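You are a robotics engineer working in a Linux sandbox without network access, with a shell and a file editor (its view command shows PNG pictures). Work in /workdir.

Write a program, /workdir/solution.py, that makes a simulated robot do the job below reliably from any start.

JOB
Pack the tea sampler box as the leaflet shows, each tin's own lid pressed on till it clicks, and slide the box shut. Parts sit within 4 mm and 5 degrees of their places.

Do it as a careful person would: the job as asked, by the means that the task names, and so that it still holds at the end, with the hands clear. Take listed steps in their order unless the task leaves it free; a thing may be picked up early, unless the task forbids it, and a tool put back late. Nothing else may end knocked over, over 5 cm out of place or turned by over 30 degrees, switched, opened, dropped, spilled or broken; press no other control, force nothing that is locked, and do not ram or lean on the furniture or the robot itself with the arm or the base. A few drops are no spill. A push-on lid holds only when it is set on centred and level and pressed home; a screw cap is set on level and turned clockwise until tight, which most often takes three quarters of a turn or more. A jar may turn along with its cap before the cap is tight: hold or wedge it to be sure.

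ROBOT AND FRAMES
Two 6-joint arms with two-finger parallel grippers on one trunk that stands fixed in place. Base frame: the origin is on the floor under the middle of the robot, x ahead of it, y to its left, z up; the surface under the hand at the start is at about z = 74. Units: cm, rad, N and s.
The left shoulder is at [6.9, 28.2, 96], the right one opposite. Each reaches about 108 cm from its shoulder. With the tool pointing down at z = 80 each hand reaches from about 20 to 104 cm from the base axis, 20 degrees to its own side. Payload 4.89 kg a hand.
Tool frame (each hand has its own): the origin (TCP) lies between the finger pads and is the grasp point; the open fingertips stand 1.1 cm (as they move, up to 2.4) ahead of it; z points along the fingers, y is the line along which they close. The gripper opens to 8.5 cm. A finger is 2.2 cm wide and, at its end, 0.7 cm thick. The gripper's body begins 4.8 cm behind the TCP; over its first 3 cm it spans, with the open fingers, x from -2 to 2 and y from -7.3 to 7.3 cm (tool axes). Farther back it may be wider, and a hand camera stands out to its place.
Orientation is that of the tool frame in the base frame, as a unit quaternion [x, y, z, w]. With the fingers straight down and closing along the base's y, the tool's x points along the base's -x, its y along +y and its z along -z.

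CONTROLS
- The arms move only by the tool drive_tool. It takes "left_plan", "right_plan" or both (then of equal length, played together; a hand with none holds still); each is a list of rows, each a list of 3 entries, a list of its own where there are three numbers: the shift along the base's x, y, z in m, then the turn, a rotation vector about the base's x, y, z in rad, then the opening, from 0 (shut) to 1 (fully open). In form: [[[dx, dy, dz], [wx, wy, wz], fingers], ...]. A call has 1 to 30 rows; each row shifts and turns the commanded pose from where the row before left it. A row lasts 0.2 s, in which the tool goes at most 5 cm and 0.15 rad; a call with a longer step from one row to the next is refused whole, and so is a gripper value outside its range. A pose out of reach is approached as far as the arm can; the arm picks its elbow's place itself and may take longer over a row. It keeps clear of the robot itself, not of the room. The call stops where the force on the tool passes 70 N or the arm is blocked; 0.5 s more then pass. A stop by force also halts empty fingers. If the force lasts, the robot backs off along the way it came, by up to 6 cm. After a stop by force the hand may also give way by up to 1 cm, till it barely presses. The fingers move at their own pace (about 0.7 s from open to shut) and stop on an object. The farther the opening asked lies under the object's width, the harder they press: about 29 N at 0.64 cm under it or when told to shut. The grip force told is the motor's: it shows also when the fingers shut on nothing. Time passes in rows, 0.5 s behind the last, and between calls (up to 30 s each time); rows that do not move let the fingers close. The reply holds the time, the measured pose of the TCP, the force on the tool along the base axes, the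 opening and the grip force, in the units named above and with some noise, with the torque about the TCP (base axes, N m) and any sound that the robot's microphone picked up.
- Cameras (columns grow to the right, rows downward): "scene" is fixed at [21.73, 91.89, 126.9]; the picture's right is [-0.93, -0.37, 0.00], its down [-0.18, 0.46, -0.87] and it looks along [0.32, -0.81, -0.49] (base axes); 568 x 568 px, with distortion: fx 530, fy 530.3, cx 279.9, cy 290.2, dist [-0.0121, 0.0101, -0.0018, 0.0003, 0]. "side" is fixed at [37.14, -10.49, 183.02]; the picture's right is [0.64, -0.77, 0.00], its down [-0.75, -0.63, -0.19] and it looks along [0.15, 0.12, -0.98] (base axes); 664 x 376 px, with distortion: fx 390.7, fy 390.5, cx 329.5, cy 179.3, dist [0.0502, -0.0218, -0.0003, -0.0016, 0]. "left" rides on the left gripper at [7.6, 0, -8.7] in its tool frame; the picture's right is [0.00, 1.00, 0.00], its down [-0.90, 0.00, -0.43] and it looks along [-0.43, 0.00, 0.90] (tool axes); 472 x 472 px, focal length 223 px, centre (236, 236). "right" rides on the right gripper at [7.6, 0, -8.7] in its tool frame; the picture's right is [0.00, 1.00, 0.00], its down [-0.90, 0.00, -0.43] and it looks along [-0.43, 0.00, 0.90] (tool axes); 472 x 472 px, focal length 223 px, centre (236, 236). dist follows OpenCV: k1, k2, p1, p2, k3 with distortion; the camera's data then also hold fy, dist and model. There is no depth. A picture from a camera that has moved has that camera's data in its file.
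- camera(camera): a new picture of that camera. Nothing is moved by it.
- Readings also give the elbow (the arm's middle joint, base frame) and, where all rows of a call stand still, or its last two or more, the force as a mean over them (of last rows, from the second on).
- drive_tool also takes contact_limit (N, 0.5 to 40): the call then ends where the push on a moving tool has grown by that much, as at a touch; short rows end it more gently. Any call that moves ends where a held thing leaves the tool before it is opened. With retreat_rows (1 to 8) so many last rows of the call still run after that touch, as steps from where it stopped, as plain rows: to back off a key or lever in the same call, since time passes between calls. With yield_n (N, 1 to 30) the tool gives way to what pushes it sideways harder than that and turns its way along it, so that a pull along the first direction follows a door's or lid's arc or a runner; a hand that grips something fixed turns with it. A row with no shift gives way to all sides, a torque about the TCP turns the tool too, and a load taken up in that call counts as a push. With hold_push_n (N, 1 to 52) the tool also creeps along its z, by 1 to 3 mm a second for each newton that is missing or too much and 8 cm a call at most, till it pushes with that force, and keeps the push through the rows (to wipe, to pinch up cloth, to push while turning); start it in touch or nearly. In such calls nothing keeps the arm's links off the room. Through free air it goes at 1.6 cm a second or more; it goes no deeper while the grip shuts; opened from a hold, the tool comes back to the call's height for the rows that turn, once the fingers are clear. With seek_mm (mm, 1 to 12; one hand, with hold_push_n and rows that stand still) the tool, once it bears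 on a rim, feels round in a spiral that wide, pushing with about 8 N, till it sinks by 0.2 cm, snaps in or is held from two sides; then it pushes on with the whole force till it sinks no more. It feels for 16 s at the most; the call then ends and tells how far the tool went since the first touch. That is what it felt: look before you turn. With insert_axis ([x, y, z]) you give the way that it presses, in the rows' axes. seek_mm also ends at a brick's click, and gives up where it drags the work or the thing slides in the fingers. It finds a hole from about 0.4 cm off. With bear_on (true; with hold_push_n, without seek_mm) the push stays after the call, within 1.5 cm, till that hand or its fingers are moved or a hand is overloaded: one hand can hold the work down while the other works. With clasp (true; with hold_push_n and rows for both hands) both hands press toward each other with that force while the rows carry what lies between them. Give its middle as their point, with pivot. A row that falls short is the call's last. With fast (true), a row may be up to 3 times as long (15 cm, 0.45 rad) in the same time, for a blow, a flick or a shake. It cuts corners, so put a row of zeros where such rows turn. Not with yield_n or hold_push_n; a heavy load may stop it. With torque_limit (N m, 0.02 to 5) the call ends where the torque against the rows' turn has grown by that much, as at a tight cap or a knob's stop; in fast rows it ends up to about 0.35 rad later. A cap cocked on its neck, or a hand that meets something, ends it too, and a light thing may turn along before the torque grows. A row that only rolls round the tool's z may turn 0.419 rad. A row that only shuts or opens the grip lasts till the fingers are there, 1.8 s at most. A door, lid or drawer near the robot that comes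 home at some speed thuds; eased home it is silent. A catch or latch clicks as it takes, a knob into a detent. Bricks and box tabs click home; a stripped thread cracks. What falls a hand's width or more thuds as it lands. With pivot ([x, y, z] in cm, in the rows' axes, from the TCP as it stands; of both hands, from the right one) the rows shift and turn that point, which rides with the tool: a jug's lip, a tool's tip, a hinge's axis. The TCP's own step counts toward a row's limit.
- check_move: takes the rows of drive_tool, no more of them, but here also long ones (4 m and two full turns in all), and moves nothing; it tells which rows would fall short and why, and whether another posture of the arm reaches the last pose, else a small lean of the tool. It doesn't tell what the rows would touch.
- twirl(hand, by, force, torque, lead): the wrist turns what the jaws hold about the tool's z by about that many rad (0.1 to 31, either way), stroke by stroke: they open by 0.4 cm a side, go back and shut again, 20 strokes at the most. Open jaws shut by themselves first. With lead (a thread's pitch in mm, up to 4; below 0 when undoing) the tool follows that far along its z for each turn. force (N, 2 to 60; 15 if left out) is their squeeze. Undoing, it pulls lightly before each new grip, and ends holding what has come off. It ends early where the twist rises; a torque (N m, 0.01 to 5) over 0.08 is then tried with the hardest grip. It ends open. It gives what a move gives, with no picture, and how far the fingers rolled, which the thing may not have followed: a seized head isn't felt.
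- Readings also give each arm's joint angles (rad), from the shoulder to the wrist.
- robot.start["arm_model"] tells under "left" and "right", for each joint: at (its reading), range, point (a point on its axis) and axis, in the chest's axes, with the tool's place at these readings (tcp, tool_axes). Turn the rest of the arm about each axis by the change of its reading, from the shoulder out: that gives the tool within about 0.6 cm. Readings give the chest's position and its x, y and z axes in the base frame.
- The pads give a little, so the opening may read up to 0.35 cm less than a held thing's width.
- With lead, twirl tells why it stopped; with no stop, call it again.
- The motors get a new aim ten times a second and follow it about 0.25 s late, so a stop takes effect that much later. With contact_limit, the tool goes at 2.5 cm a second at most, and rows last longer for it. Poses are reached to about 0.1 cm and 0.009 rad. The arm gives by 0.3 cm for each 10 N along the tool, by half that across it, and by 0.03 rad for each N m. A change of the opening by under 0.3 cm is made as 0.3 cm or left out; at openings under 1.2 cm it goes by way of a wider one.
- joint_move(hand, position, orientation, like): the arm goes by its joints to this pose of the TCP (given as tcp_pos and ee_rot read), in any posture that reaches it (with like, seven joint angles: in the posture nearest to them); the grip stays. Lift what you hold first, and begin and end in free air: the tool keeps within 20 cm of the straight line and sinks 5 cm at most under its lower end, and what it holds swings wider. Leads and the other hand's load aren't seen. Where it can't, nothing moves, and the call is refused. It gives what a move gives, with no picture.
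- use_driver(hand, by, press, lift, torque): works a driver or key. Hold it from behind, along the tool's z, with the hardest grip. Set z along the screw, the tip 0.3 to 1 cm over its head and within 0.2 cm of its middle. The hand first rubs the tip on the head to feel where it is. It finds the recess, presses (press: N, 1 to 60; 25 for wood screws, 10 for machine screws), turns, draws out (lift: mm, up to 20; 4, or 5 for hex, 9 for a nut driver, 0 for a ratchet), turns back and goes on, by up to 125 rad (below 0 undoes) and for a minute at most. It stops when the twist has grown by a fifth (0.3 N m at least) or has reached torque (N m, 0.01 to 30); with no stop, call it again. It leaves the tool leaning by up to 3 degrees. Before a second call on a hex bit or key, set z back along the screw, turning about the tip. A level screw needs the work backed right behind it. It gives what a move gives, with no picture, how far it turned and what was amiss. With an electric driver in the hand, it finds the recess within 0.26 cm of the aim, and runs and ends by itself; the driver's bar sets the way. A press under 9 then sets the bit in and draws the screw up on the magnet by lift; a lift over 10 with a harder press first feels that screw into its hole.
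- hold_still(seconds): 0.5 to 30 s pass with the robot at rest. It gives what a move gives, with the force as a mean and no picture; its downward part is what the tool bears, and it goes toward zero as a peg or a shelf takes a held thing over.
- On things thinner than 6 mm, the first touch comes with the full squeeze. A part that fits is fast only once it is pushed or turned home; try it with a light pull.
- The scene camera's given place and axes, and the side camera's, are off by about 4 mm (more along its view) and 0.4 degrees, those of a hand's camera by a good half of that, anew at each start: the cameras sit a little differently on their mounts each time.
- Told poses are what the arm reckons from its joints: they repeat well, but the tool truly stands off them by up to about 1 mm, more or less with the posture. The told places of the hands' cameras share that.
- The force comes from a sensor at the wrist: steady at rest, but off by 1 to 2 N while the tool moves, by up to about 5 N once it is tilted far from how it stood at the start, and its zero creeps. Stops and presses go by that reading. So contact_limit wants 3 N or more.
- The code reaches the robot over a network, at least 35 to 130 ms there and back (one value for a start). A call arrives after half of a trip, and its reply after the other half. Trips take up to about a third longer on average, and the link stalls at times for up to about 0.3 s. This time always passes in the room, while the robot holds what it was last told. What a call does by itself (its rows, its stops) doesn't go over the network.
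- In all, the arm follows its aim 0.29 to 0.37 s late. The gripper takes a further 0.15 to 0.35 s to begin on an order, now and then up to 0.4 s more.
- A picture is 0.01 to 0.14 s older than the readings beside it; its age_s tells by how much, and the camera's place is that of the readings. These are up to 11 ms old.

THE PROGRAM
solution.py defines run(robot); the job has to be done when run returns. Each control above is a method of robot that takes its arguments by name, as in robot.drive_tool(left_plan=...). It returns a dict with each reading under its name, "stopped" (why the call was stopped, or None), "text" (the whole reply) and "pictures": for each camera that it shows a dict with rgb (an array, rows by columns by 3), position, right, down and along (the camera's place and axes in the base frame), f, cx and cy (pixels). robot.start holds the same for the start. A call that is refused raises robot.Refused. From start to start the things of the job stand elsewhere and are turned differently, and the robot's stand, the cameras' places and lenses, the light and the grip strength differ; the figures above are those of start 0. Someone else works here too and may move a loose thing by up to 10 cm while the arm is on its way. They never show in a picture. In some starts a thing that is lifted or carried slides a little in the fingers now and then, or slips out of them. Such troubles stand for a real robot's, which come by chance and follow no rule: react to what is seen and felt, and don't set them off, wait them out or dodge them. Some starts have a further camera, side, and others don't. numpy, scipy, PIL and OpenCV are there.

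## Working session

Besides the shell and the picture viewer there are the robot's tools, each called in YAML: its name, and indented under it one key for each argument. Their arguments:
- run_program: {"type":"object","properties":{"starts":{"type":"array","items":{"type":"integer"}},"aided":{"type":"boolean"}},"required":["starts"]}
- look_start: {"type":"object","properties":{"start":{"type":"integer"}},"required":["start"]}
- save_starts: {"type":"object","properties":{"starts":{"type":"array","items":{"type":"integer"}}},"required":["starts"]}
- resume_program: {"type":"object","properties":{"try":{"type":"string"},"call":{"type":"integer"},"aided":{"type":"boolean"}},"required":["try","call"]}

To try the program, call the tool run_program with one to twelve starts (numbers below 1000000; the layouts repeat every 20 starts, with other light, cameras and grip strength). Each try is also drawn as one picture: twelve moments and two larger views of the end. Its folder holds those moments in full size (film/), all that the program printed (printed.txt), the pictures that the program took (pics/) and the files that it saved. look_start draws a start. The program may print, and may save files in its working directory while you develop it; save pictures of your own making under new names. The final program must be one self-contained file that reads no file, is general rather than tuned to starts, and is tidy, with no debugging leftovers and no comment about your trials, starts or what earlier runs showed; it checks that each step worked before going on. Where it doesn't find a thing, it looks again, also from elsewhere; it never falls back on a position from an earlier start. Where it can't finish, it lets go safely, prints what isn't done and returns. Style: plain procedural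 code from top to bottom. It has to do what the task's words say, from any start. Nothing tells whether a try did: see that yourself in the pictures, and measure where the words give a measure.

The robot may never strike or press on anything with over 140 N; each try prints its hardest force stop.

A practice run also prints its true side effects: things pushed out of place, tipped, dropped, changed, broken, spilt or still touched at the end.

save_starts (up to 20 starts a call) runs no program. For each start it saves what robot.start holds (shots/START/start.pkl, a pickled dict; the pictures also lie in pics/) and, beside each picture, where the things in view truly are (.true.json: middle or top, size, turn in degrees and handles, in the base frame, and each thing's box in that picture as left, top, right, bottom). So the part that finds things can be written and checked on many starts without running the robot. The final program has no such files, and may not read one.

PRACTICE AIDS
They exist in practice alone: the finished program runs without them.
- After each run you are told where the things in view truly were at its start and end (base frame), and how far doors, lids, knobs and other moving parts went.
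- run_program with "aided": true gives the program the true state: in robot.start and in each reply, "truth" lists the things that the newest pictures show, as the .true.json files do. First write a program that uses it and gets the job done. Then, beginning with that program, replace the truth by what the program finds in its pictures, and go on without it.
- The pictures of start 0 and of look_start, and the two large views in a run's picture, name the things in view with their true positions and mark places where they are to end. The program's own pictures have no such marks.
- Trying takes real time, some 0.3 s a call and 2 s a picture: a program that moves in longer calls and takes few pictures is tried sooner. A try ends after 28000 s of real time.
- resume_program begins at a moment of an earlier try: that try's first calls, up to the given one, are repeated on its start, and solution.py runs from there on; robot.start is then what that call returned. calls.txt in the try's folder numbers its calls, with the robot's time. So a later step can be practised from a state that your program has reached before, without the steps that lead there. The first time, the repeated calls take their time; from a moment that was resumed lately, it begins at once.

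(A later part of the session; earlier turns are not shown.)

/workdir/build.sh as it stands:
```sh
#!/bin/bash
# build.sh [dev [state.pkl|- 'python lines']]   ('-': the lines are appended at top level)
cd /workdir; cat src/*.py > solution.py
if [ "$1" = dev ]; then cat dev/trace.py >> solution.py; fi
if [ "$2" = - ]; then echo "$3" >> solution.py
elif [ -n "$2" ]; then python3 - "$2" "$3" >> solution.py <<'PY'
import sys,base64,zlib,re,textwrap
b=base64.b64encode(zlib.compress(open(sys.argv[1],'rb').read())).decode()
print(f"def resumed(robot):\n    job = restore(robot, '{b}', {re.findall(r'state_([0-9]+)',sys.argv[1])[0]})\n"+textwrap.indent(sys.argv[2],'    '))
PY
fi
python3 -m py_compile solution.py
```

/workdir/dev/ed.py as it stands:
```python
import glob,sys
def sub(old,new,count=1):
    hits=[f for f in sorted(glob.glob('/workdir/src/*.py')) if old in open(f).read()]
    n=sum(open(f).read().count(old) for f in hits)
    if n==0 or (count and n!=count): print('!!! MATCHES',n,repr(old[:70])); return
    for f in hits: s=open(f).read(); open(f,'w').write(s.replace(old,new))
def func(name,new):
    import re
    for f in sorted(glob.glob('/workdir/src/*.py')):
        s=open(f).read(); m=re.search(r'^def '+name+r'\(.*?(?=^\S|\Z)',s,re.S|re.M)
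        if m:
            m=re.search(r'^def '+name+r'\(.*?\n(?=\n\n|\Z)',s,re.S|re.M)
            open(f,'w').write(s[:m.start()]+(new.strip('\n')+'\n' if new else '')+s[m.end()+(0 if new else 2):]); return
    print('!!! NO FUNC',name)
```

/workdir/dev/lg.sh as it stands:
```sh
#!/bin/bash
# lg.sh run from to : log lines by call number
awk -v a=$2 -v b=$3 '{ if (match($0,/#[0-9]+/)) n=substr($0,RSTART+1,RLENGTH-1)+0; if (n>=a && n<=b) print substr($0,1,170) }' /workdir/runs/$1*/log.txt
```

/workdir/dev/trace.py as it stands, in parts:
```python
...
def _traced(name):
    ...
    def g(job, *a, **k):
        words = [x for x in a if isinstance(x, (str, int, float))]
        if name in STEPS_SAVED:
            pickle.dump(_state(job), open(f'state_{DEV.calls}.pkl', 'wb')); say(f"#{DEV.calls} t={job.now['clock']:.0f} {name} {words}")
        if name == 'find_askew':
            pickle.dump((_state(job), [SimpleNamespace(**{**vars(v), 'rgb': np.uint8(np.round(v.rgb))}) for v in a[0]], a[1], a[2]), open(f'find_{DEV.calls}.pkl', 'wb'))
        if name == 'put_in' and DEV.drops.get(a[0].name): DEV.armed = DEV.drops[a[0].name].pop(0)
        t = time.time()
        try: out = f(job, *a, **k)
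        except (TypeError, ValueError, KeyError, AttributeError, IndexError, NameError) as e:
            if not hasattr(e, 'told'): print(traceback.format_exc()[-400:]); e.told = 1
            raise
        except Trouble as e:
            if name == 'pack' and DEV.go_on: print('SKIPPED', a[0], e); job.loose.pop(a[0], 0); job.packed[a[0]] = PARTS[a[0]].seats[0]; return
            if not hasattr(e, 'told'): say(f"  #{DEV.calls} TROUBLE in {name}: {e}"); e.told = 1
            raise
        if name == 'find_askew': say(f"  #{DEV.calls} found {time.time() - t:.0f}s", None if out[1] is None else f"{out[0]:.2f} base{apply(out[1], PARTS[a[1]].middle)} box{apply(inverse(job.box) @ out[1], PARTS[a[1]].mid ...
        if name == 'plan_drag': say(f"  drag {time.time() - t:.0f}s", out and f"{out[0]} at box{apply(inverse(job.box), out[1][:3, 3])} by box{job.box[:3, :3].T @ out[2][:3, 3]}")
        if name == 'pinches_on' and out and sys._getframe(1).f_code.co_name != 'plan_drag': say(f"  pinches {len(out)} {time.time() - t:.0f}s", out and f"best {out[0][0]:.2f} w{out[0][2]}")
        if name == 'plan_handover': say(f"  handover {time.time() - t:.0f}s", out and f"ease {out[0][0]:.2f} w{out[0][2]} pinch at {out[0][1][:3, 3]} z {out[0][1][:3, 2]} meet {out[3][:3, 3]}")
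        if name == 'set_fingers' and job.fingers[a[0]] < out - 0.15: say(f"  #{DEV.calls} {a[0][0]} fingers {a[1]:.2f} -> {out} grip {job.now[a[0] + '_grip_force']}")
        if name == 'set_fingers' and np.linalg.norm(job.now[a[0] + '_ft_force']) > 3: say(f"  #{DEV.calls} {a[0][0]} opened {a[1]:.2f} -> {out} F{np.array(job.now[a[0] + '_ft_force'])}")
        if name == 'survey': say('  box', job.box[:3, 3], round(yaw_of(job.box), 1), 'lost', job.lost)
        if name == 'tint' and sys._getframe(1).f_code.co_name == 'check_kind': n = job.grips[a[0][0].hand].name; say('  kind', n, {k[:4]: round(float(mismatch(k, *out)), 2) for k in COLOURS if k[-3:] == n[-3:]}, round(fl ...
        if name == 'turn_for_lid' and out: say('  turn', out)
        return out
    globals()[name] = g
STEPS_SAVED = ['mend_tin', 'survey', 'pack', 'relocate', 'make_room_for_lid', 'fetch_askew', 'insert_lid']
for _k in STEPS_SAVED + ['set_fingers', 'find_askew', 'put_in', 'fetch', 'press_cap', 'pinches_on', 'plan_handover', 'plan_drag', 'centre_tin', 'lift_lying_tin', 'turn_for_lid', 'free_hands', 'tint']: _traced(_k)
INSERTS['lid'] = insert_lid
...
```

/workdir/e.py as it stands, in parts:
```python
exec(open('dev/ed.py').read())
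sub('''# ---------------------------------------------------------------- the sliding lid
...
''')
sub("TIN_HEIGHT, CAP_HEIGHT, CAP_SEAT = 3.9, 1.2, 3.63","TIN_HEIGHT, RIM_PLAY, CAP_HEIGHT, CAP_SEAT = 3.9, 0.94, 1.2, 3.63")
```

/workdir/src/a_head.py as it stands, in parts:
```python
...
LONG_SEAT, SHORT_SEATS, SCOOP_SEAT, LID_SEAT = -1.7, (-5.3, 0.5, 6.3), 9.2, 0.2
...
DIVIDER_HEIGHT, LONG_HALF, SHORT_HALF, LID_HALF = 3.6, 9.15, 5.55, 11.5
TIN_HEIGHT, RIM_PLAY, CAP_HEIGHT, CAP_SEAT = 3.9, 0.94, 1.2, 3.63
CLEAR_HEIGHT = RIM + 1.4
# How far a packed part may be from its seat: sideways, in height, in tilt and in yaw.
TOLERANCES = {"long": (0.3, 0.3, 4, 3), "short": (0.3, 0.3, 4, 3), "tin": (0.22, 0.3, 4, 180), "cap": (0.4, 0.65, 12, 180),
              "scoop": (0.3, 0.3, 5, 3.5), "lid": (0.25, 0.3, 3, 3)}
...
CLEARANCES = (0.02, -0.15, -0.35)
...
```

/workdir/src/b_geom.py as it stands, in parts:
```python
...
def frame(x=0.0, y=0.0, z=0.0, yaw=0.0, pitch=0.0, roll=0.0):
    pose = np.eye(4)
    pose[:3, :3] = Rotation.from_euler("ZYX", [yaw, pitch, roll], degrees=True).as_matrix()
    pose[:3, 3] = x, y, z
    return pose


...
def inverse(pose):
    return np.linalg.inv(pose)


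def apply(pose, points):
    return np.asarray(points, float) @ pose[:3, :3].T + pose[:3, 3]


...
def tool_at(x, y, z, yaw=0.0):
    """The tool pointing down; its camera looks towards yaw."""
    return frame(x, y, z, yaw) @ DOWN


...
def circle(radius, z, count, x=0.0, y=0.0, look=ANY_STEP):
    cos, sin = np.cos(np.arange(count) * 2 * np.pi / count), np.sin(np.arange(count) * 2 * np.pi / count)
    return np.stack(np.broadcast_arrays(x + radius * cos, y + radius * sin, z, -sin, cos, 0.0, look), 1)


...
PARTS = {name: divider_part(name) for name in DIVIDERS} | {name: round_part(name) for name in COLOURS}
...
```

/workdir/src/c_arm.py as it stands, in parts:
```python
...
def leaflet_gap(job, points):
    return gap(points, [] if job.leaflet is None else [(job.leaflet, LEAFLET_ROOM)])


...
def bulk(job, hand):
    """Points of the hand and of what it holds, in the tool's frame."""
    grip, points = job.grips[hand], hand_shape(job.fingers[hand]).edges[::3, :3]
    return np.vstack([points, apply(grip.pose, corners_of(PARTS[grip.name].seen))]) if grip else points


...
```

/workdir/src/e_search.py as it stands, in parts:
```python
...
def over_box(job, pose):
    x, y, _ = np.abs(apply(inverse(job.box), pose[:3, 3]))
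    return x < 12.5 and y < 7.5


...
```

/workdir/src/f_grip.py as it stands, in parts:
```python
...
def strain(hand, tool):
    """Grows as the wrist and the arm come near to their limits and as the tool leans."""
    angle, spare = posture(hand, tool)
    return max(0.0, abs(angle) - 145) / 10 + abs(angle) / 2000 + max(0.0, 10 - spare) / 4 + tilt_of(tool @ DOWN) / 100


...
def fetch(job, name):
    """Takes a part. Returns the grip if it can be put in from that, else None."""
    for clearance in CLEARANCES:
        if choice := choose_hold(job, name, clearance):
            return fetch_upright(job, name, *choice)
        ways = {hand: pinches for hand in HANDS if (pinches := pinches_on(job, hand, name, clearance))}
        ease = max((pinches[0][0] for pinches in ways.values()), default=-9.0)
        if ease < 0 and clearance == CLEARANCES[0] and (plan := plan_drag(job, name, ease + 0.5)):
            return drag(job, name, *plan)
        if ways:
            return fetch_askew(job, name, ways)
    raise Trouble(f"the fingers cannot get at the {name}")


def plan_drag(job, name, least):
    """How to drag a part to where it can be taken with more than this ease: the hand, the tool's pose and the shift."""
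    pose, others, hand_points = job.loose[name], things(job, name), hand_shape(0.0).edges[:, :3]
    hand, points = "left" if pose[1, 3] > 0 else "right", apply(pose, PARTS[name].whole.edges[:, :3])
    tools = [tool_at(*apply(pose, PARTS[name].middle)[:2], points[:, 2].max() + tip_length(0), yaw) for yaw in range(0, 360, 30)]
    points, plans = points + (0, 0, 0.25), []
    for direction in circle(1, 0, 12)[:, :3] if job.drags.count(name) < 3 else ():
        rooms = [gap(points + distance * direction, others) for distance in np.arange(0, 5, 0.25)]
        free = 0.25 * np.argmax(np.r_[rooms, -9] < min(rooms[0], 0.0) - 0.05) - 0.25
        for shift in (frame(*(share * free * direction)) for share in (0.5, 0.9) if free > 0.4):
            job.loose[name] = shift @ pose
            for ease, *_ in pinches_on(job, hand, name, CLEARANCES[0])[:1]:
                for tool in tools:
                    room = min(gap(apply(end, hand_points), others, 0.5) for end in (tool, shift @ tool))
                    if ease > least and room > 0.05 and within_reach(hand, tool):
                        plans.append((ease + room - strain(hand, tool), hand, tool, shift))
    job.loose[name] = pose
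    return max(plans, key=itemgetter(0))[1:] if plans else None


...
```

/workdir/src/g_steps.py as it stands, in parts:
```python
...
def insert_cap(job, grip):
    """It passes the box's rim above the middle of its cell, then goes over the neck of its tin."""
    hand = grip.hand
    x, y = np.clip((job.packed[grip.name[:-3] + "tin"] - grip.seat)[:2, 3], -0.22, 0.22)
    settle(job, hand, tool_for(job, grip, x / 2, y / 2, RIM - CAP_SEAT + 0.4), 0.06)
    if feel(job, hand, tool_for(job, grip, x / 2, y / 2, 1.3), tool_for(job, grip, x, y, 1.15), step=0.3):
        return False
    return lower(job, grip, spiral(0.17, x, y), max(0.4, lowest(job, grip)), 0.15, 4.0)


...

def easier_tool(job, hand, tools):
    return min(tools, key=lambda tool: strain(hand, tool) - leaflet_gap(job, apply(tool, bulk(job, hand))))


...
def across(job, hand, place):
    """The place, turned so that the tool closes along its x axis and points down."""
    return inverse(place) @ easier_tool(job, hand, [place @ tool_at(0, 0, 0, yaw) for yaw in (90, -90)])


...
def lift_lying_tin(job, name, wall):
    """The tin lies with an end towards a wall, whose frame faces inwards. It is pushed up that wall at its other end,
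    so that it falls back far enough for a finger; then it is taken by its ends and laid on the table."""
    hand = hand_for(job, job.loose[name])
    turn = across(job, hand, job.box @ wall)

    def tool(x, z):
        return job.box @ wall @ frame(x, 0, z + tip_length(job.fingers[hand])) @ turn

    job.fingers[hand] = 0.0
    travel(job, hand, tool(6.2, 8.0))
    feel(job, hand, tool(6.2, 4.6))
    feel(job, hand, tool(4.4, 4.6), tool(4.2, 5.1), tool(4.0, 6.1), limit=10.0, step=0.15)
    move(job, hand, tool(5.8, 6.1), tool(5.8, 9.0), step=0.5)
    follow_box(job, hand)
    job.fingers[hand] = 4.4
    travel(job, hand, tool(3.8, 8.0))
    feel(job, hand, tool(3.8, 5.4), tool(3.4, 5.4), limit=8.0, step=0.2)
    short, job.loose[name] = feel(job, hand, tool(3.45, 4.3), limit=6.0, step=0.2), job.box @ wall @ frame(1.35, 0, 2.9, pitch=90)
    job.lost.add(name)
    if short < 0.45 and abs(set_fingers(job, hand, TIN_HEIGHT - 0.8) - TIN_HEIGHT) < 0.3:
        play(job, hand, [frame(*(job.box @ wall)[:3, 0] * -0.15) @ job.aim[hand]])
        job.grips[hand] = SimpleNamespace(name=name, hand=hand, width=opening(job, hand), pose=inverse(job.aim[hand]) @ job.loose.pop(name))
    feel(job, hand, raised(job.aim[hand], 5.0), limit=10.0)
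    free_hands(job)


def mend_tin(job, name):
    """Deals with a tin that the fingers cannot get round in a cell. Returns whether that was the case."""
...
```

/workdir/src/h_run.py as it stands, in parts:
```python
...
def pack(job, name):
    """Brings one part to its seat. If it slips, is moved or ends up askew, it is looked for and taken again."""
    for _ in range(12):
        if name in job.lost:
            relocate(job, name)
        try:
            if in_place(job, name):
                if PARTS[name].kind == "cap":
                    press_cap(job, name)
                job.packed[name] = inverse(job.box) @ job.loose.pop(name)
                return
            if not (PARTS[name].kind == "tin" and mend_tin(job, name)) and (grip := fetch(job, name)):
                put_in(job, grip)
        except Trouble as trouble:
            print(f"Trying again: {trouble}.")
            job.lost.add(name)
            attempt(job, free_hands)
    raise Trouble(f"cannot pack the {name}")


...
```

```bash
cd /workdir && python3 - <<'EOF'
exec(open('dev/ed.py').read())
func('centre_tin','')
sub('TIN_HEIGHT, RIM_PLAY, CAP_HEIGHT, CAP_SEAT = 3.9, 0.94, 1.2, 3.63','TIN_HEIGHT, CAP_HEIGHT, CAP_SEAT = 3.9, 1.2, 3.63')
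sub('"tin": (0.22, 0.3, 4, 180)','"tin": (0.65, 0.3, 4, 180)')
func('mend_tin','''
def wall_at_lying_tin(job, name):
    """If a tin lies in a cell with an end towards a wall of the box: a frame on that wall, facing inwards."""
    pose = inverse(job.box) @ job.loose[name]
    x, y, z = apply(pose, (0, 0, TIN_HEIGHT / 2))
    if PARTS[name].kind == "tin" and over_box(job, job.loose[name]) and x < SHORT_SEATS[-1] and z < 3.4:
        if abs(pose[1, 2]) > 0.8:
            return frame(x, 5.6 * np.sign(y), 0, -90 * np.sign(y))
        if abs(pose[0, 2]) > 0.8 and x < SHORT_SEATS[0]:
            return frame(-10.9, y)
    return None
''')
func('across','')
sub('''    turn = across(job, hand, job.box @ wall)
''','''    turn = min((tool_at(0, 0, 0, yaw) for yaw in (90, -90)), key=lambda turn: awkwardness(job, hand, job.box @ wall @ turn))
''')
func('easier_tool','''
def awkwardness(job, hand, tool):
    return strain(hand, tool) - leaflet_gap(job, apply(tool, bulk(job, hand)))


def easier_tool(job, hand, tools):
    return min(tools, key=lambda tool: awkwardness(job, hand, tool))
''')
sub('''            if not (PARTS[name].kind == "tin" and mend_tin(job, name)) and (grip := fetch(job, name)):
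''','''            if (wall := wall_at_lying_tin(job, name)) is not None:
                lift_lying_tin(job, name, wall)
            elif grip := fetch(job, name):
''')
sub('''        if ease < 0 and clearance == CLEARANCES[0] and (plan := plan_drag(job, name, ease + 0.5)):
''','''        may_drag = clearance == CLEARANCES[0] and job.drags.count(name) < 3 and not over_box(job, job.loose[name])
        if ease < 0 and may_drag and (plan := plan_drag(job, name, ease + 0.5)):
''')
sub('''circle(1, 0, 12)[:, :3] if job.drags.count(name) < 3 else ():''','''circle(1, 0, 12)[:, :3]:''')
s=open('dev/trace.py').read()
s=s.replace("STEPS_SAVED = ['mend_tin', ","STEPS_SAVED = ['lift_lying_tin', ").replace("'centre_tin', 'lift_lying_tin', 'turn_for_lid'","'turn_for_lid'")
open('dev/trace.py','w').write(s)
EOF
sed -n '/a tin that has fallen/,/the sliding lid$/p' src/g_steps.py; dev/lg.sh 029_start43 200 240; ls runs/039_start43 runs/029_start43 | head -60
```

```text
# ---------------------------------------------------------------- a tin that has fallen into a cell

def lift_lying_tin(job, name, wall):
    """The tin lies with an end towards a wall, whose frame faces inwards. It is pushed up that wall at its other end,
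    so that it falls back far enough for a finger; then it is taken by its ends and laid on the table."""
    hand = hand_for(job, job.loose[name])
    turn = min((tool_at(0, 0, 0, yaw) for yaw in (90, -90)), key=lambda turn: awkwardness(job, hand, job.box @ wall @ turn))

    def tool(x, z):
        return job.box @ wall @ frame(x, 0, z + tip_length(job.fingers[hand])) @ turn

    job.fingers[hand] = 0.0
    travel(job, hand, tool(6.2, 8.0))
    feel(job, hand, tool(6.2, 4.6))
    feel(job, hand, tool(4.4, 4.6), tool(4.2, 5.1), tool(4.0, 6.1), limit=10.0, step=0.15)
    move(job, hand, tool(5.8, 6.1), tool(5.8, 9.0), step=0.5)
    follow_box(job, hand)
    job.fingers[hand] = 4.4
    travel(job, hand, tool(3.8, 8.0))
    feel(job, hand, tool(3.8, 5.4), tool(3.4, 5.4), limit=8.0, step=0.2)
    short, job.loose[name] = feel(job, hand, tool(3.45, 4.3), limit=6.0, step=0.2), job.box @ wall @ frame(1.35, 0, 2.9, pitch=90)
    job.lost.add(name)
    if short < 0.45 and abs(set_fingers(job, hand, TIN_HEIGHT - 0.8) - TIN_HEIGHT) < 0.3:
        play(job, hand, [frame(*(job.box @ wall)[:3, 0] * -0.15) @ job.aim[hand]])
        job.grips[hand] = SimpleNamespace(name=name, hand=hand, width=opening(job, hand), pose=inverse(job.aim[hand]) @ job.loose.pop(name))
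    feel(job, hand, raised(job.aim[hand], 5.0), limit=10.0)
    free_hands(job)


def wall_at_lying_tin(job, name):
    """If a tin lies in a cell with an end towards a wall of the box: a frame on that wall, facing inwards."""
    pose = inverse(job.box) @ job.loose[name]
    x, y, z = apply(pose, (0, 0, TIN_HEIGHT / 2))
    if PARTS[name].kind == "tin" and over_box(job, job.loose[name]) and x < SHORT_SEATS[-1] and z < 3.4:
        if abs(pose[1, 2]) > 0.8:
            return frame(x, 5.6 * np.sign(y), 0, -90 * np.sign(y))
        if abs(pose[0, 2]) > 0.8 and x < SHORT_SEATS[0]:
            return frame(-10.9, y)
    return None


# ---------------------------------------------------------------- the sliding lid
  #212 refind_box FILLED_BOX 0.90 [-0.04  0.05  0.    0.    0.    0.19]
  #212 found 33s 0.65 base[58.2  -1.65 76.18] box[-7.9   2.85  2.17] tilt 0 yaw 129
  #214 r lim 6.0 box[-7.47  2.3   8.38] F[-0.2  0.2  0.7] w5.32  
  #216 r lim 5.0 box[-7.47  2.3   6.46] F[ 1.  -0.6  2. ] w5.32  
  #217 r opened 3.55 -> 3.52 F[-0.2 -0.8  8. ]
  #219 TROUBLE in fetch: the fingers missed the rooibos tin
#219 t=350 relocate ['rooibos tin']
#219 t=350 survey []
  box [55.62 -9.69 74.03] -87.9 lost {'rooibos tin'}
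runs/029_start43:
calls.txt
film
film.png
find_1092.pkl
find_212.pkl
find_269.pkl
find_328.pkl
find_385.pkl
find_441.pkl
find_499.pkl
find_559.pkl
find_615.pkl
find_671.pkl
find_724.pkl
find_779.pkl
find_840.pkl
find_916.pkl
find_994.pkl
fits.pkl
log.txt
pics
printed.txt
solution.py
state_0.pkl
state_1014.pkl
state_103.pkl
state_1034.pkl
state_1043.pkl
state_1111.pkl
state_128.pkl
state_155.pkl
state_163.pkl
state_219.pkl
state_279.pkl
state_336.pkl
state_392.pkl
state_450.pkl
state_507.pkl
state_52.pkl
state_565.pkl
state_622.pkl
state_674.pkl
state_730.pkl
state_779.pkl
state_78.pkl
state_782.pkl
state_791.pkl
state_859.pkl
state_867.pkl
state_935.pkl
state_944.pkl

runs/039_start43:
calls.txt
film
film.png
find_269.pkl
fits.pkl
log.txt
```

```bash
cd /workdir && grep -n "TRUE.*rooibos" runs/029_start43/log.txt | cut -c1-150 | head -20; ./build.sh dev runs/029_start43/state_219.pkl 'DEV.most=DEV.calls+250; pack(job,"rooibos tin"); pack(job,"rooibos cap")'
```

```text
74:  #166 TRUE rooibos tin (0.29 -0.12 z2.5 t0)
104:  #339 TRUE rooibos tin (0.30 0.18 z2.5 t0)
117:  #395 TRUE rooibos tin (0.41 0.37 z2.5 t0)
```

resume_program:
  try: "029_start43"
  call: 219
  aided: true

```text
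start 43: the program ran to its end; ended at 475 s after 79 calls; force stops 0; side effects: none; picture: runs/040_start43/film.png
truly, at the start (base frame, cm): sampler box middle [55.8, -9.6, 77.1], turned -88.0 degrees; long divider middle [50.2, -41.7, 76.4], turned -106.0 degrees; short divider middle [38.7, -38.3, 76.4], turned -106.0 degrees; short divider middle [42.6, -39.4, 76.4], turned -106.0 degrees; short divider middle [46.4, -40.5, 76.4], turned -106.0 degrees; rooibos tin middle [41.5, 40.3, 75.9], turned 97.0 degrees; mint tin middle [54.5, 27.0, 75.9], turned -78.0 degrees; hibiscus tin middle [61.7, 13.5, 75.9], turned -80.0 degrees; blue pea tin middle [57.1, 41.1, 75.9], turned -57.0 degrees; fennel tin middle [68.3, -4.9, 75.9], turned -20.0 degrees; cacao tin middle [69.9, 6.9, 75.9], turned -33.0 degrees; caddy scoop middle [67.9, -39.4, 74.9], turned 31.0 degrees; sliding lid middle [38.4, -8.3, 74.9], turned -87.0 degrees; rooibos lid middle [46.0, 29.5, 74.6], turned -136.0 degrees; mint lid middle [36.1, 11.1, 74.6], turned 160.0 degrees; hibiscus lid middle [53.6, 7.5, 74.6], turned 33.0 degrees
truly, at the end (base frame, cm): sampler box middle [55.7, -9.6, 77.1], turned -88.0 degrees; long divider middle [55.6, -7.9, 76.4], turned -88.0 degrees; short divider middle [55.9, -15.9, 76.4], turned 2.0 degrees; short divider middle [55.7, -10.1, 76.4], turned 2.0 degrees; short divider middle [55.5, -4.3, 76.4], turned 2.0 degrees; rooibos tin middle [58.4, -1.6, 76.5], turned 146.0 degrees; mint tin middle [54.5, 27.0, 75.9], turned -78.0 degrees; hibiscus tin middle [61.7, 13.5, 75.9], turned -80.0 degrees; blue pea tin middle [57.1, 41.1, 75.9], turned -57.0 degrees; fennel tin middle [68.3, -4.9, 75.9], turned -20.0 degrees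; cacao tin middle [69.9, 6.9, 75.9], turned -33.0 degrees; caddy scoop middle [67.9, -39.4, 74.9], turned 31.0 degrees; sliding lid middle [38.4, -8.3, 74.9], turned -87.0 degrees; rooibos lid middle [58.4, -1.6, 78.2], turned -91.0 degrees; mint lid middle [36.1, 11.1, 74.6], turned 160.0 degrees; hibiscus lid middle [53.6, 7.5, 74.6], turned 33.0 degrees
calls 298 clock 475.4
off: rootin 0.30 roolid 0.30
```

```bash
cd /workdir && dev/lg.sh 040_start43 265 300; ./build.sh dev runs/029_start43/state_450.pkl 'DEV.most=DEV.calls+250; pack(job,"rooibos tin"); pack(job,"rooibos cap")'
```

```text
  #269 refind_box FILLED_BOX 0.90 [-0.02  0.04  0.    0.    0.    0.21]
  #269 found 12s 0.61 base[58.24 -1.67 76.17] box[-7.87  2.89  2.16] tilt 0 yaw 143
#269 t=414 pack ['rooibos cap']
  #272 spot CAP 0.84 [-0.06  0.07  0.    0.    0.    0.  ]
  #273 l lim 6.0 box[-39.48  -8.66   4.73] F[-0.2 -0.8  0.5] w6.32  
  #276 l lim 5.0 box[-39.48  -8.67   2.63] F[ 0.4 -0.7  1.3] w6.32  
  #277 l fingers 4.05 -> 4.84 grip 31.4
  #280 measure_grip CAP 1.00 [ 0.03  0.01  0.03  0.08 -0.95  0.  ]
  #280 measure_grip CAP 0.96 [-0.01 -0.    0.   -0.   -0.    0.  ]
  kind rooibos cap {'rooi': 0.43, 'blue': 1.62, 'mint': 1.09, 'fenn': 0.9, 'hibi': 0.74, 'caca': 0.37} 1.0
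  #280 refind_box FILLED_BOX 1.00 [-0.05  0.    0.    0.    0.   -0.02]
  #284 l lim 4.0 box[-7.51  2.46  7.37] F[ 0.3 -0.7  0.7] w4.84  
  #285 l lim 4.0 box[-7.49  2.49  6.75] F[-0.2 -0.5  4. ] w4.84  
  #290 TRUE rooibos lid (0.30 -0.02 z4.4 t0)
  #293 refind_box FILLED_BOX 0.92 [ 0.05  0.09  0.    0.    0.   -0.17]
  #293 look_over CAP 0.72 [ 0.18  0.21  0.04  0.08 -0.57 -0.  ]
  #296 l lim 4.0 box[-7.91  3.02  7.33] F[ 0.4 -0.4  1.9] w0.0 row 9 (left hand): TOUCH 
  #297 l lim 35.0 box[-7.85  3.08  7.21] F[-0.4 -0.4  5.3] w0.0 row 10 (left hand): TOUCH snap
```

resume_program:
  try: "029_start43"
  call: 450
  aided: true

```text
start 43: the program ran to its end; ended at 1093 s after 250 calls; force stops 0; side effects: tin rooibos lid is still touched; picture: runs/041_start43/film.png
truly, at the start (base frame, cm): sampler box middle [55.8, -9.6, 77.1], turned -88.0 degrees; long divider middle [50.2, -41.7, 76.4], turned -106.0 degrees; short divider middle [38.7, -38.3, 76.4], turned -106.0 degrees; short divider middle [42.6, -39.4, 76.4], turned -106.0 degrees; short divider middle [46.4, -40.5, 76.4], turned -106.0 degrees; rooibos tin middle [41.5, 40.3, 75.9], turned 97.0 degrees; mint tin middle [54.5, 27.0, 75.9], turned -78.0 degrees; hibiscus tin middle [61.7, 13.5, 75.9], turned -80.0 degrees; blue pea tin middle [57.1, 41.1, 75.9], turned -57.0 degrees; fennel tin middle [68.3, -4.9, 75.9], turned -20.0 degrees; cacao tin middle [69.9, 6.9, 75.9], turned -33.0 degrees; caddy scoop middle [67.9, -39.4, 74.9], turned 31.0 degrees; sliding lid middle [38.4, -8.3, 74.9], turned -87.0 degrees; rooibos lid middle [46.0, 29.5, 74.6], turned -136.0 degrees; mint lid middle [36.1, 11.1, 74.6], turned 160.0 degrees; hibiscus lid middle [53.6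, 7.5, 74.6], turned 33.0 degrees
truly, at the end (base frame, cm): sampler box middle [55.9, -9.6, 77.1], turned -89.0 degrees; long divider middle [55.9, -7.9, 76.4], turned -89.0 degrees; short divider middle [56.0, -15.9, 76.4], turned 1.0 degrees; short divider middle [55.9, -10.1, 76.4], turned 1.0 degrees; short divider middle [55.8, -4.3, 76.4], turned 1.0 degrees; rooibos tin middle [58.8, -1.7, 76.5], turned 139.0 degrees; mint tin middle [54.5, 27.0, 75.9], turned -78.0 degrees; hibiscus tin middle [61.7, 13.5, 75.9], turned -80.0 degrees; blue pea tin middle [57.1, 41.1, 75.9], turned -57.0 degrees; fennel tin middle [68.3, -4.9, 75.9], turned -20.0 degrees; cacao tin middle [69.9, 6.9, 75.9], turned -33.0 degrees; caddy scoop middle [67.9, -39.4, 74.9], turned 31.0 degrees; sliding lid middle [38.4, -8.3, 74.9], turned -87.0 degrees; rooibos lid middle [58.7, -1.6, 82.2], turned -107.0 degrees; mint lid middle [36.1, 11.1, 74.6], turned 160.0 degrees; hibiscus lid middle [53.6, 7.5, 74.6], turned 33.0 degrees
Trying again: the rooibos cap does not go in.
^^^^^
KeyboardInterrupt: too many calls

calls 701 clock 1092.7
off: rootin 0.38
```

```bash
cd /workdir && dev/lg.sh 041_start43 495 600
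```

```text
  #499 refind_box FILLED_BOX 0.91 [-0.03  0.03  0.    0.    0.    0.19]
  #499 found 12s 0.65 base[58.66 -1.81 76.16] box[-7.79  3.28  2.15] tilt 0 yaw 137
#499 t=804 pack ['rooibos cap']
  #502 spot CAP 0.84 [-0.05  0.07  0.    0.    0.    0.  ]
  #503 l lim 6.0 box[-39.53  -8.86   4.85] F[ 0.3 -0.5  0.4] w6.4  
  #505 l lim 5.0 box[-39.55  -8.9    2.83] F[ 0.3 -0.2  0.5] w6.4  
  #506 l fingers 4.05 -> 4.76 grip 31.0
  #509 measure_grip CAP 0.97 [-0.    0.02 -0.06 -0.02 -0.89 -0.  ]
  #509 measure_grip CAP 0.85 [ 0.03  0.    0.    0.    0.   -0.  ]
  kind rooibos cap {'rooi': 0.46, 'blue': 1.61, 'mint': 1.09, 'fenn': 0.93, 'hibi': 0.72, 'caca': 0.35} 1.0
  #509 refind_box FILLED_BOX 0.99 [-0.04  0.01  0.    0.    0.   -0.01]
  #513 l lim 4.0 box[-7.52  2.64  7.68] F[ 0.  -0.4  1.4] w4.76  
  #514 l lim 4.0 box[-7.51  2.59  7.31] F[ 0.3 -0.4  0.8] w4.76 row 3 (left hand): TOUCH 
  #516 l lim 4.0 box[-7.31  2.66  7.74] F[ 0.4 -0.6 -0.8] w4.76  
  #517 l lim 4.0 box[-7.31  2.64  7.39] F[ 0.2 -0.5  0.2] w4.76 row 3 (left hand): TOUCH 
  #519 l lim 4.0 box[-7.66  2.63  8.06] F[ 0.3 -0.4 -0.6] w4.76  
  #520 l lim 4.0 box[-7.64  2.61  7.37] F[-0.5 -0.2  2. ] w4.76 row 4 (left hand): TOUCH 
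  #522 l lim 4.0 box[-7.44  2.77  7.75] F[-1.2  0.8 -0.1] w4.76  
  #523 l lim 4.0 box[-7.44  2.8   7.68] F[ 0.3 -0.2  0.6] w4.76 row 3 (left hand): TOUCH 
  #525 l lim 4.0 box[-7.45  2.41  8.14] F[ 0.4 -0.4 -0.1] w4.76  
  #526 l lim 4.0 box[-7.45  2.42  7.36] F[ 0.  -0.8  0.6] w4.76 row 5 (left hand): TOUCH 
  #528 l lim 4.0 box[-7.4   2.7   7.77] F[ 0.6 -0.1  0.4] w4.76  
  #529 l lim 4.0 box[-7.37  2.71  7.47] F[ 0.6 -0.4  0. ] w4.76 row 3 (left hand): TOUCH 
  #531 l lim 4.0 box[-7.65  2.51  7.95] F[ 0.2 -1.1 -0.8] w4.76  
  #532 l lim 4.0 box[-7.63  2.49  7.36] F[-0.3 -0.4  1.9] w4.76 row 4 (left hand): TOUCH 
  #534 l lim 4.0 box[-7.6   2.74  7.76] F[ 0.  -0.2 -0.6] w4.76  
  #535 l lim 4.0 box[-7.59  2.72  7.35] F[-0.1  0.   1.2] w4.76 row 4 (left hand): TOUCH 
  #537 l lim 4.0 box[-7.4   2.56  7.9 ] F[ 1.2 -0.3  0. ] w4.76  
  #538 l lim 4.0 box[-7.37  2.53  7.37] F[ 0.5 -0.5  0. ] w4.76 row 4 (left hand): TOUCH 
  #542 measure_grip CAP 0.98 [-0.02  0.01 -0.05 -0.   -1.03 -0.  ]
  #542 measure_grip CAP 0.95 [ 0. -0.  0.  0.  0.  0.]
  kind rooibos cap {'rooi': 0.46, 'blue': 1.6, 'mint': 1.09, 'fenn': 0.94, 'hibi': 0.71, 'caca': 0.35} 1.0
  #542 refind_box FILLED_BOX 0.99 [-0.02  0.09  0.    0.    0.   -0.38]
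  #545 l lim 4.0 box[-7.45  2.55  7.58] F[0.8 0.1 1.2] w4.76  
  #546 l lim 4.0 box[-7.45  2.61  7.29] F[ 0.2 -0.7  1.2] w4.76 row 3 (left hand): TOUCH 
  #548 l lim 4.0 box[-7.37  2.61  7.71] F[ 0.2 -0.2 -0.6] w4.76  
  #549 l lim 4.0 box[-7.32  2.58  7.25] F[ 0.7 -1.5  1.7] w4.76 row 4 (left hand): TOUCH 
  #551 l lim 4.0 box[-7.71  2.63  7.71] F[ 0.3 -0.9 -0.4] w4.76  
  #552 l lim 4.0 box[-7.69  2.61  7.35] F[1.1 0.  0.6] w4.76 row 3 (left hand): TOUCH 
  #554 l lim 4.0 box[-7.51  2.74  7.76] F[-1.3 -0.1 -1. ] w4.76  
  #555 l lim 4.0 box[-7.49  2.72  7.6 ] F[ 0.1 -0.5 -0.3] w4.76 row 3 (left hand): TOUCH 
  #557 l lim 4.0 box[-7.5   2.47  8.23] F[ 0.4 -0.6 -0.1] w4.76  
  #558 l lim 4.0 box[-7.45  2.46  7.35] F[ 0.6 -1.6  0.7] w4.76 row 5 (left hand): TOUCH 
  #560 l lim 4.0 box[-7.35  2.75  7.82] F[ 0.6 -1.3 -0.3] w4.76  
  #561 l lim 4.0 box[-7.34  2.68  7.4 ] F[ 0.9 -0.6 -0.9] w4.76 row 4 (left hand): TOUCH 
  #563 l lim 4.0 box[-7.65  2.51  7.89] F[ 0.8 -0.7  0. ] w4.76  
  #564 l lim 4.0 box[-7.65  2.53  7.35] F[-0.4 -0.2  0.1] w4.76 row 4 (left hand): TOUCH 
  #566 l lim 4.0 box[-7.58  2.74  7.85] F[ 0.  -0.8  0.2] w4.76  
  #567 l lim 4.0 box[-7.57  2.71  7.45] F[-0.1 -0.7 -0.1] w4.76 row 4 (left hand): TOUCH 
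  #569 l lim 4.0 box[-7.37  2.54  7.95] F[ 0.  -0.1 -0.3] w4.76  
  #570 l lim 4.0 box[-7.4   2.55  7.37] F[ 1.  -0.7  1.5] w4.76 row 4 (left hand): TOUCH 
  #574 measure_grip CAP 0.98 [-0.02  0.01 -0.05  0.02 -0.98  0.  ]
  #574 measure_grip CAP 0.95 [ 0. -0. -0.  0.  0. -0.]
  kind rooibos cap {'rooi': 0.46, 'blue': 1.61, 'mint': 1.1, 'fenn': 0.94, 'hibi': 0.71, 'caca': 0.36} 1.0
  #574 refind_box FILLED_BOX 0.98 [-0.05  0.06  0.    0.    0.   -0.1 ]
  #576 l lim 4.0 box[-7.49  2.61  7.57] F[ 0.3 -0.5  0.1] w4.76  
  #577 l lim 4.0 box[-7.47  2.58  7.28] F[ 0.4 -0.4  0.5] w4.76 row 3 (left hand): TOUCH 
  #579 l lim 4.0 box[-7.35  2.63  7.71] F[ 0.5 -0.7 -0.8] w4.76  
  #580 l lim 4.0 box[-7.36  2.62  7.35] F[ 0.9 -0.9 -0.2] w4.76 row 3 (left hand): TOUCH 
  #582 l lim 4.0 box[-7.68  2.68  7.91] F[ 0.3 -0.7 -0.1] w4.76  
  #583 l lim 4.0 box[-7.64  2.61  7.38] F[ 1.1 -1.2  1.1] w4.76 row 4 (left hand): TOUCH 
  #585 l lim 4.0 box[-7.49  2.76  7.78] F[-0.2  0.  -0.2] w4.76  
  #586 l lim 4.0 box[-7.49  2.77  7.66] F[-0.9 -0.5  0.5] w4.76 row 3 (left hand): TOUCH 
  #588 l lim 4.0 box[-7.49  2.51  8.18] F[-0.1 -0.2 -0.4] w4.76  
  #589 l lim 4.0 box[-7.49  2.54  7.38] F[-0.1  0.2  0.9] w4.76 row 5 (left hand): TOUCH 
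  #591 l lim 4.0 box[-7.37  2.76  7.83] F[-0.6  0.   0. ] w4.76  
  #592 l lim 4.0 box[-7.34  2.74  7.63] F[-0.6  0.   0.3] w4.76 row 3 (left hand): TOUCH 
  #594 l lim 4.0 box[-7.67  2.53  8.18] F[-0.1 -0.7 -0.6] w4.76  
  #595 l lim 4.0 box[-7.65  2.53  7.37] F[ 0.4 -0.5  1. ] w4.76 row 5 (left hand): TOUCH 
  #597 l lim 4.0 box[-7.64  2.74  7.79] F[-0.6 -0.5 -0.4] w4.76  
  #598 l lim 4.0 box[-7.59  2.76  7.66] F[-0.5 -0.6  0.6] w4.76 row 3 (left hand): TOUCH 
  #600 l lim 4.0 box[-7.39  2.55  8.23] F[ 0.  -0.1 -0.2] w4.76  
```

```bash
cd /workdir && python3 - <<'EOF'
exec(open('dev/ed.py').read())
sub('[:2, 3], -0.22, 0.22)','[:2, 3], -0.29, 0.29)')
EOF
./build.sh dev runs/029_start43/state_450.pkl 'DEV.most=DEV.calls+130; pack(job,"rooibos tin"); pack(job,"rooibos cap")'
```

```text
(no output)
```

resume_program:
  try: "029_start43"
  call: 450
  aided: true

```text
start 43: the program ran to its end; ended at 921 s after 130 calls; force stops 0; side effects: tin rooibos lid is still touched; picture: runs/042_start43/film.png
truly, at the start (base frame, cm): sampler box middle [55.8, -9.6, 77.1], turned -88.0 degrees; long divider middle [50.2, -41.7, 76.4], turned -106.0 degrees; short divider middle [38.7, -38.3, 76.4], turned -106.0 degrees; short divider middle [42.6, -39.4, 76.4], turned -106.0 degrees; short divider middle [46.4, -40.5, 76.4], turned -106.0 degrees; rooibos tin middle [41.5, 40.3, 75.9], turned 97.0 degrees; mint tin middle [54.5, 27.0, 75.9], turned -78.0 degrees; hibiscus tin middle [61.7, 13.5, 75.9], turned -80.0 degrees; blue pea tin middle [57.1, 41.1, 75.9], turned -57.0 degrees; fennel tin middle [68.3, -4.9, 75.9], turned -20.0 degrees; cacao tin middle [69.9, 6.9, 75.9], turned -33.0 degrees; caddy scoop middle [67.9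, -39.4, 74.9], turned 31.0 degrees; sliding lid middle [38.4, -8.3, 74.9], turned -87.0 degrees; rooibos lid middle [46.0, 29.5, 74.6], turned -136.0 degrees; mint lid middle [36.1, 11.1, 74.6], turned 160.0 degrees; hibiscus lid middle [53.6, 7.5, 74.6], turned 33.0 degrees
truly, at the end (base frame, cm): sampler box middle [55.8, -9.6, 77.1], turned -88.0 degrees; long divider middle [55.8, -7.9, 76.4], turned -88.0 degrees; short divider middle [55.9, -15.9, 76.4], turned 2.0 degrees; short divider middle [55.8, -10.1, 76.4], turned 2.0 degrees; short divider middle [55.7, -4.3, 76.4], turned 1.0 degrees; rooibos tin middle [58.9, -1.7, 76.5], turned 139.0 degrees; mint tin middle [54.5, 27.0, 75.9], turned -78.0 degrees; hibiscus tin middle [61.7, 13.5, 75.9], turned -80.0 degrees; blue pea tin middle [57.1, 41.1, 75.9], turned -57.0 degrees; fennel tin middle [68.3, -4.9, 75.9], turned -20.0 degrees; cacao tin middle [69.9, 6.9, 75.9], turned -33.0 degrees; caddy scoop middle [67.9, -39.4, 74.9], turned 31.0 degrees; sliding lid middle [38.4, -8.3, 74.9], turned -87.0 degrees; rooibos lid middle [58.8, -1.8, 79.8], turned -91.0 degrees; mint lid middle [36.1, 11.1, 74.6], turned 160.0 degrees; hibiscus lid middle [53.6, 7.5, 74.6], turned 33.0 degrees
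^^^^^
KeyboardInterrupt: too many calls

calls 581 clock 920.8
off: rootin 0.63
```

```bash
cd /workdir && python3 - <<'EOF'
exec(open('dev/ed.py').read())
sub('[:2, 3], -0.29, 0.29)','[:2, 3], -0.25, 0.25)')
EOF
./build.sh dev - 'DEV.chance={"cap":.35,"scoop":1,"lid":.7}; DEV.span=(.7,1.05); DEV.most=2200; DEV.go_on=True'
```

```text
(no output)
```

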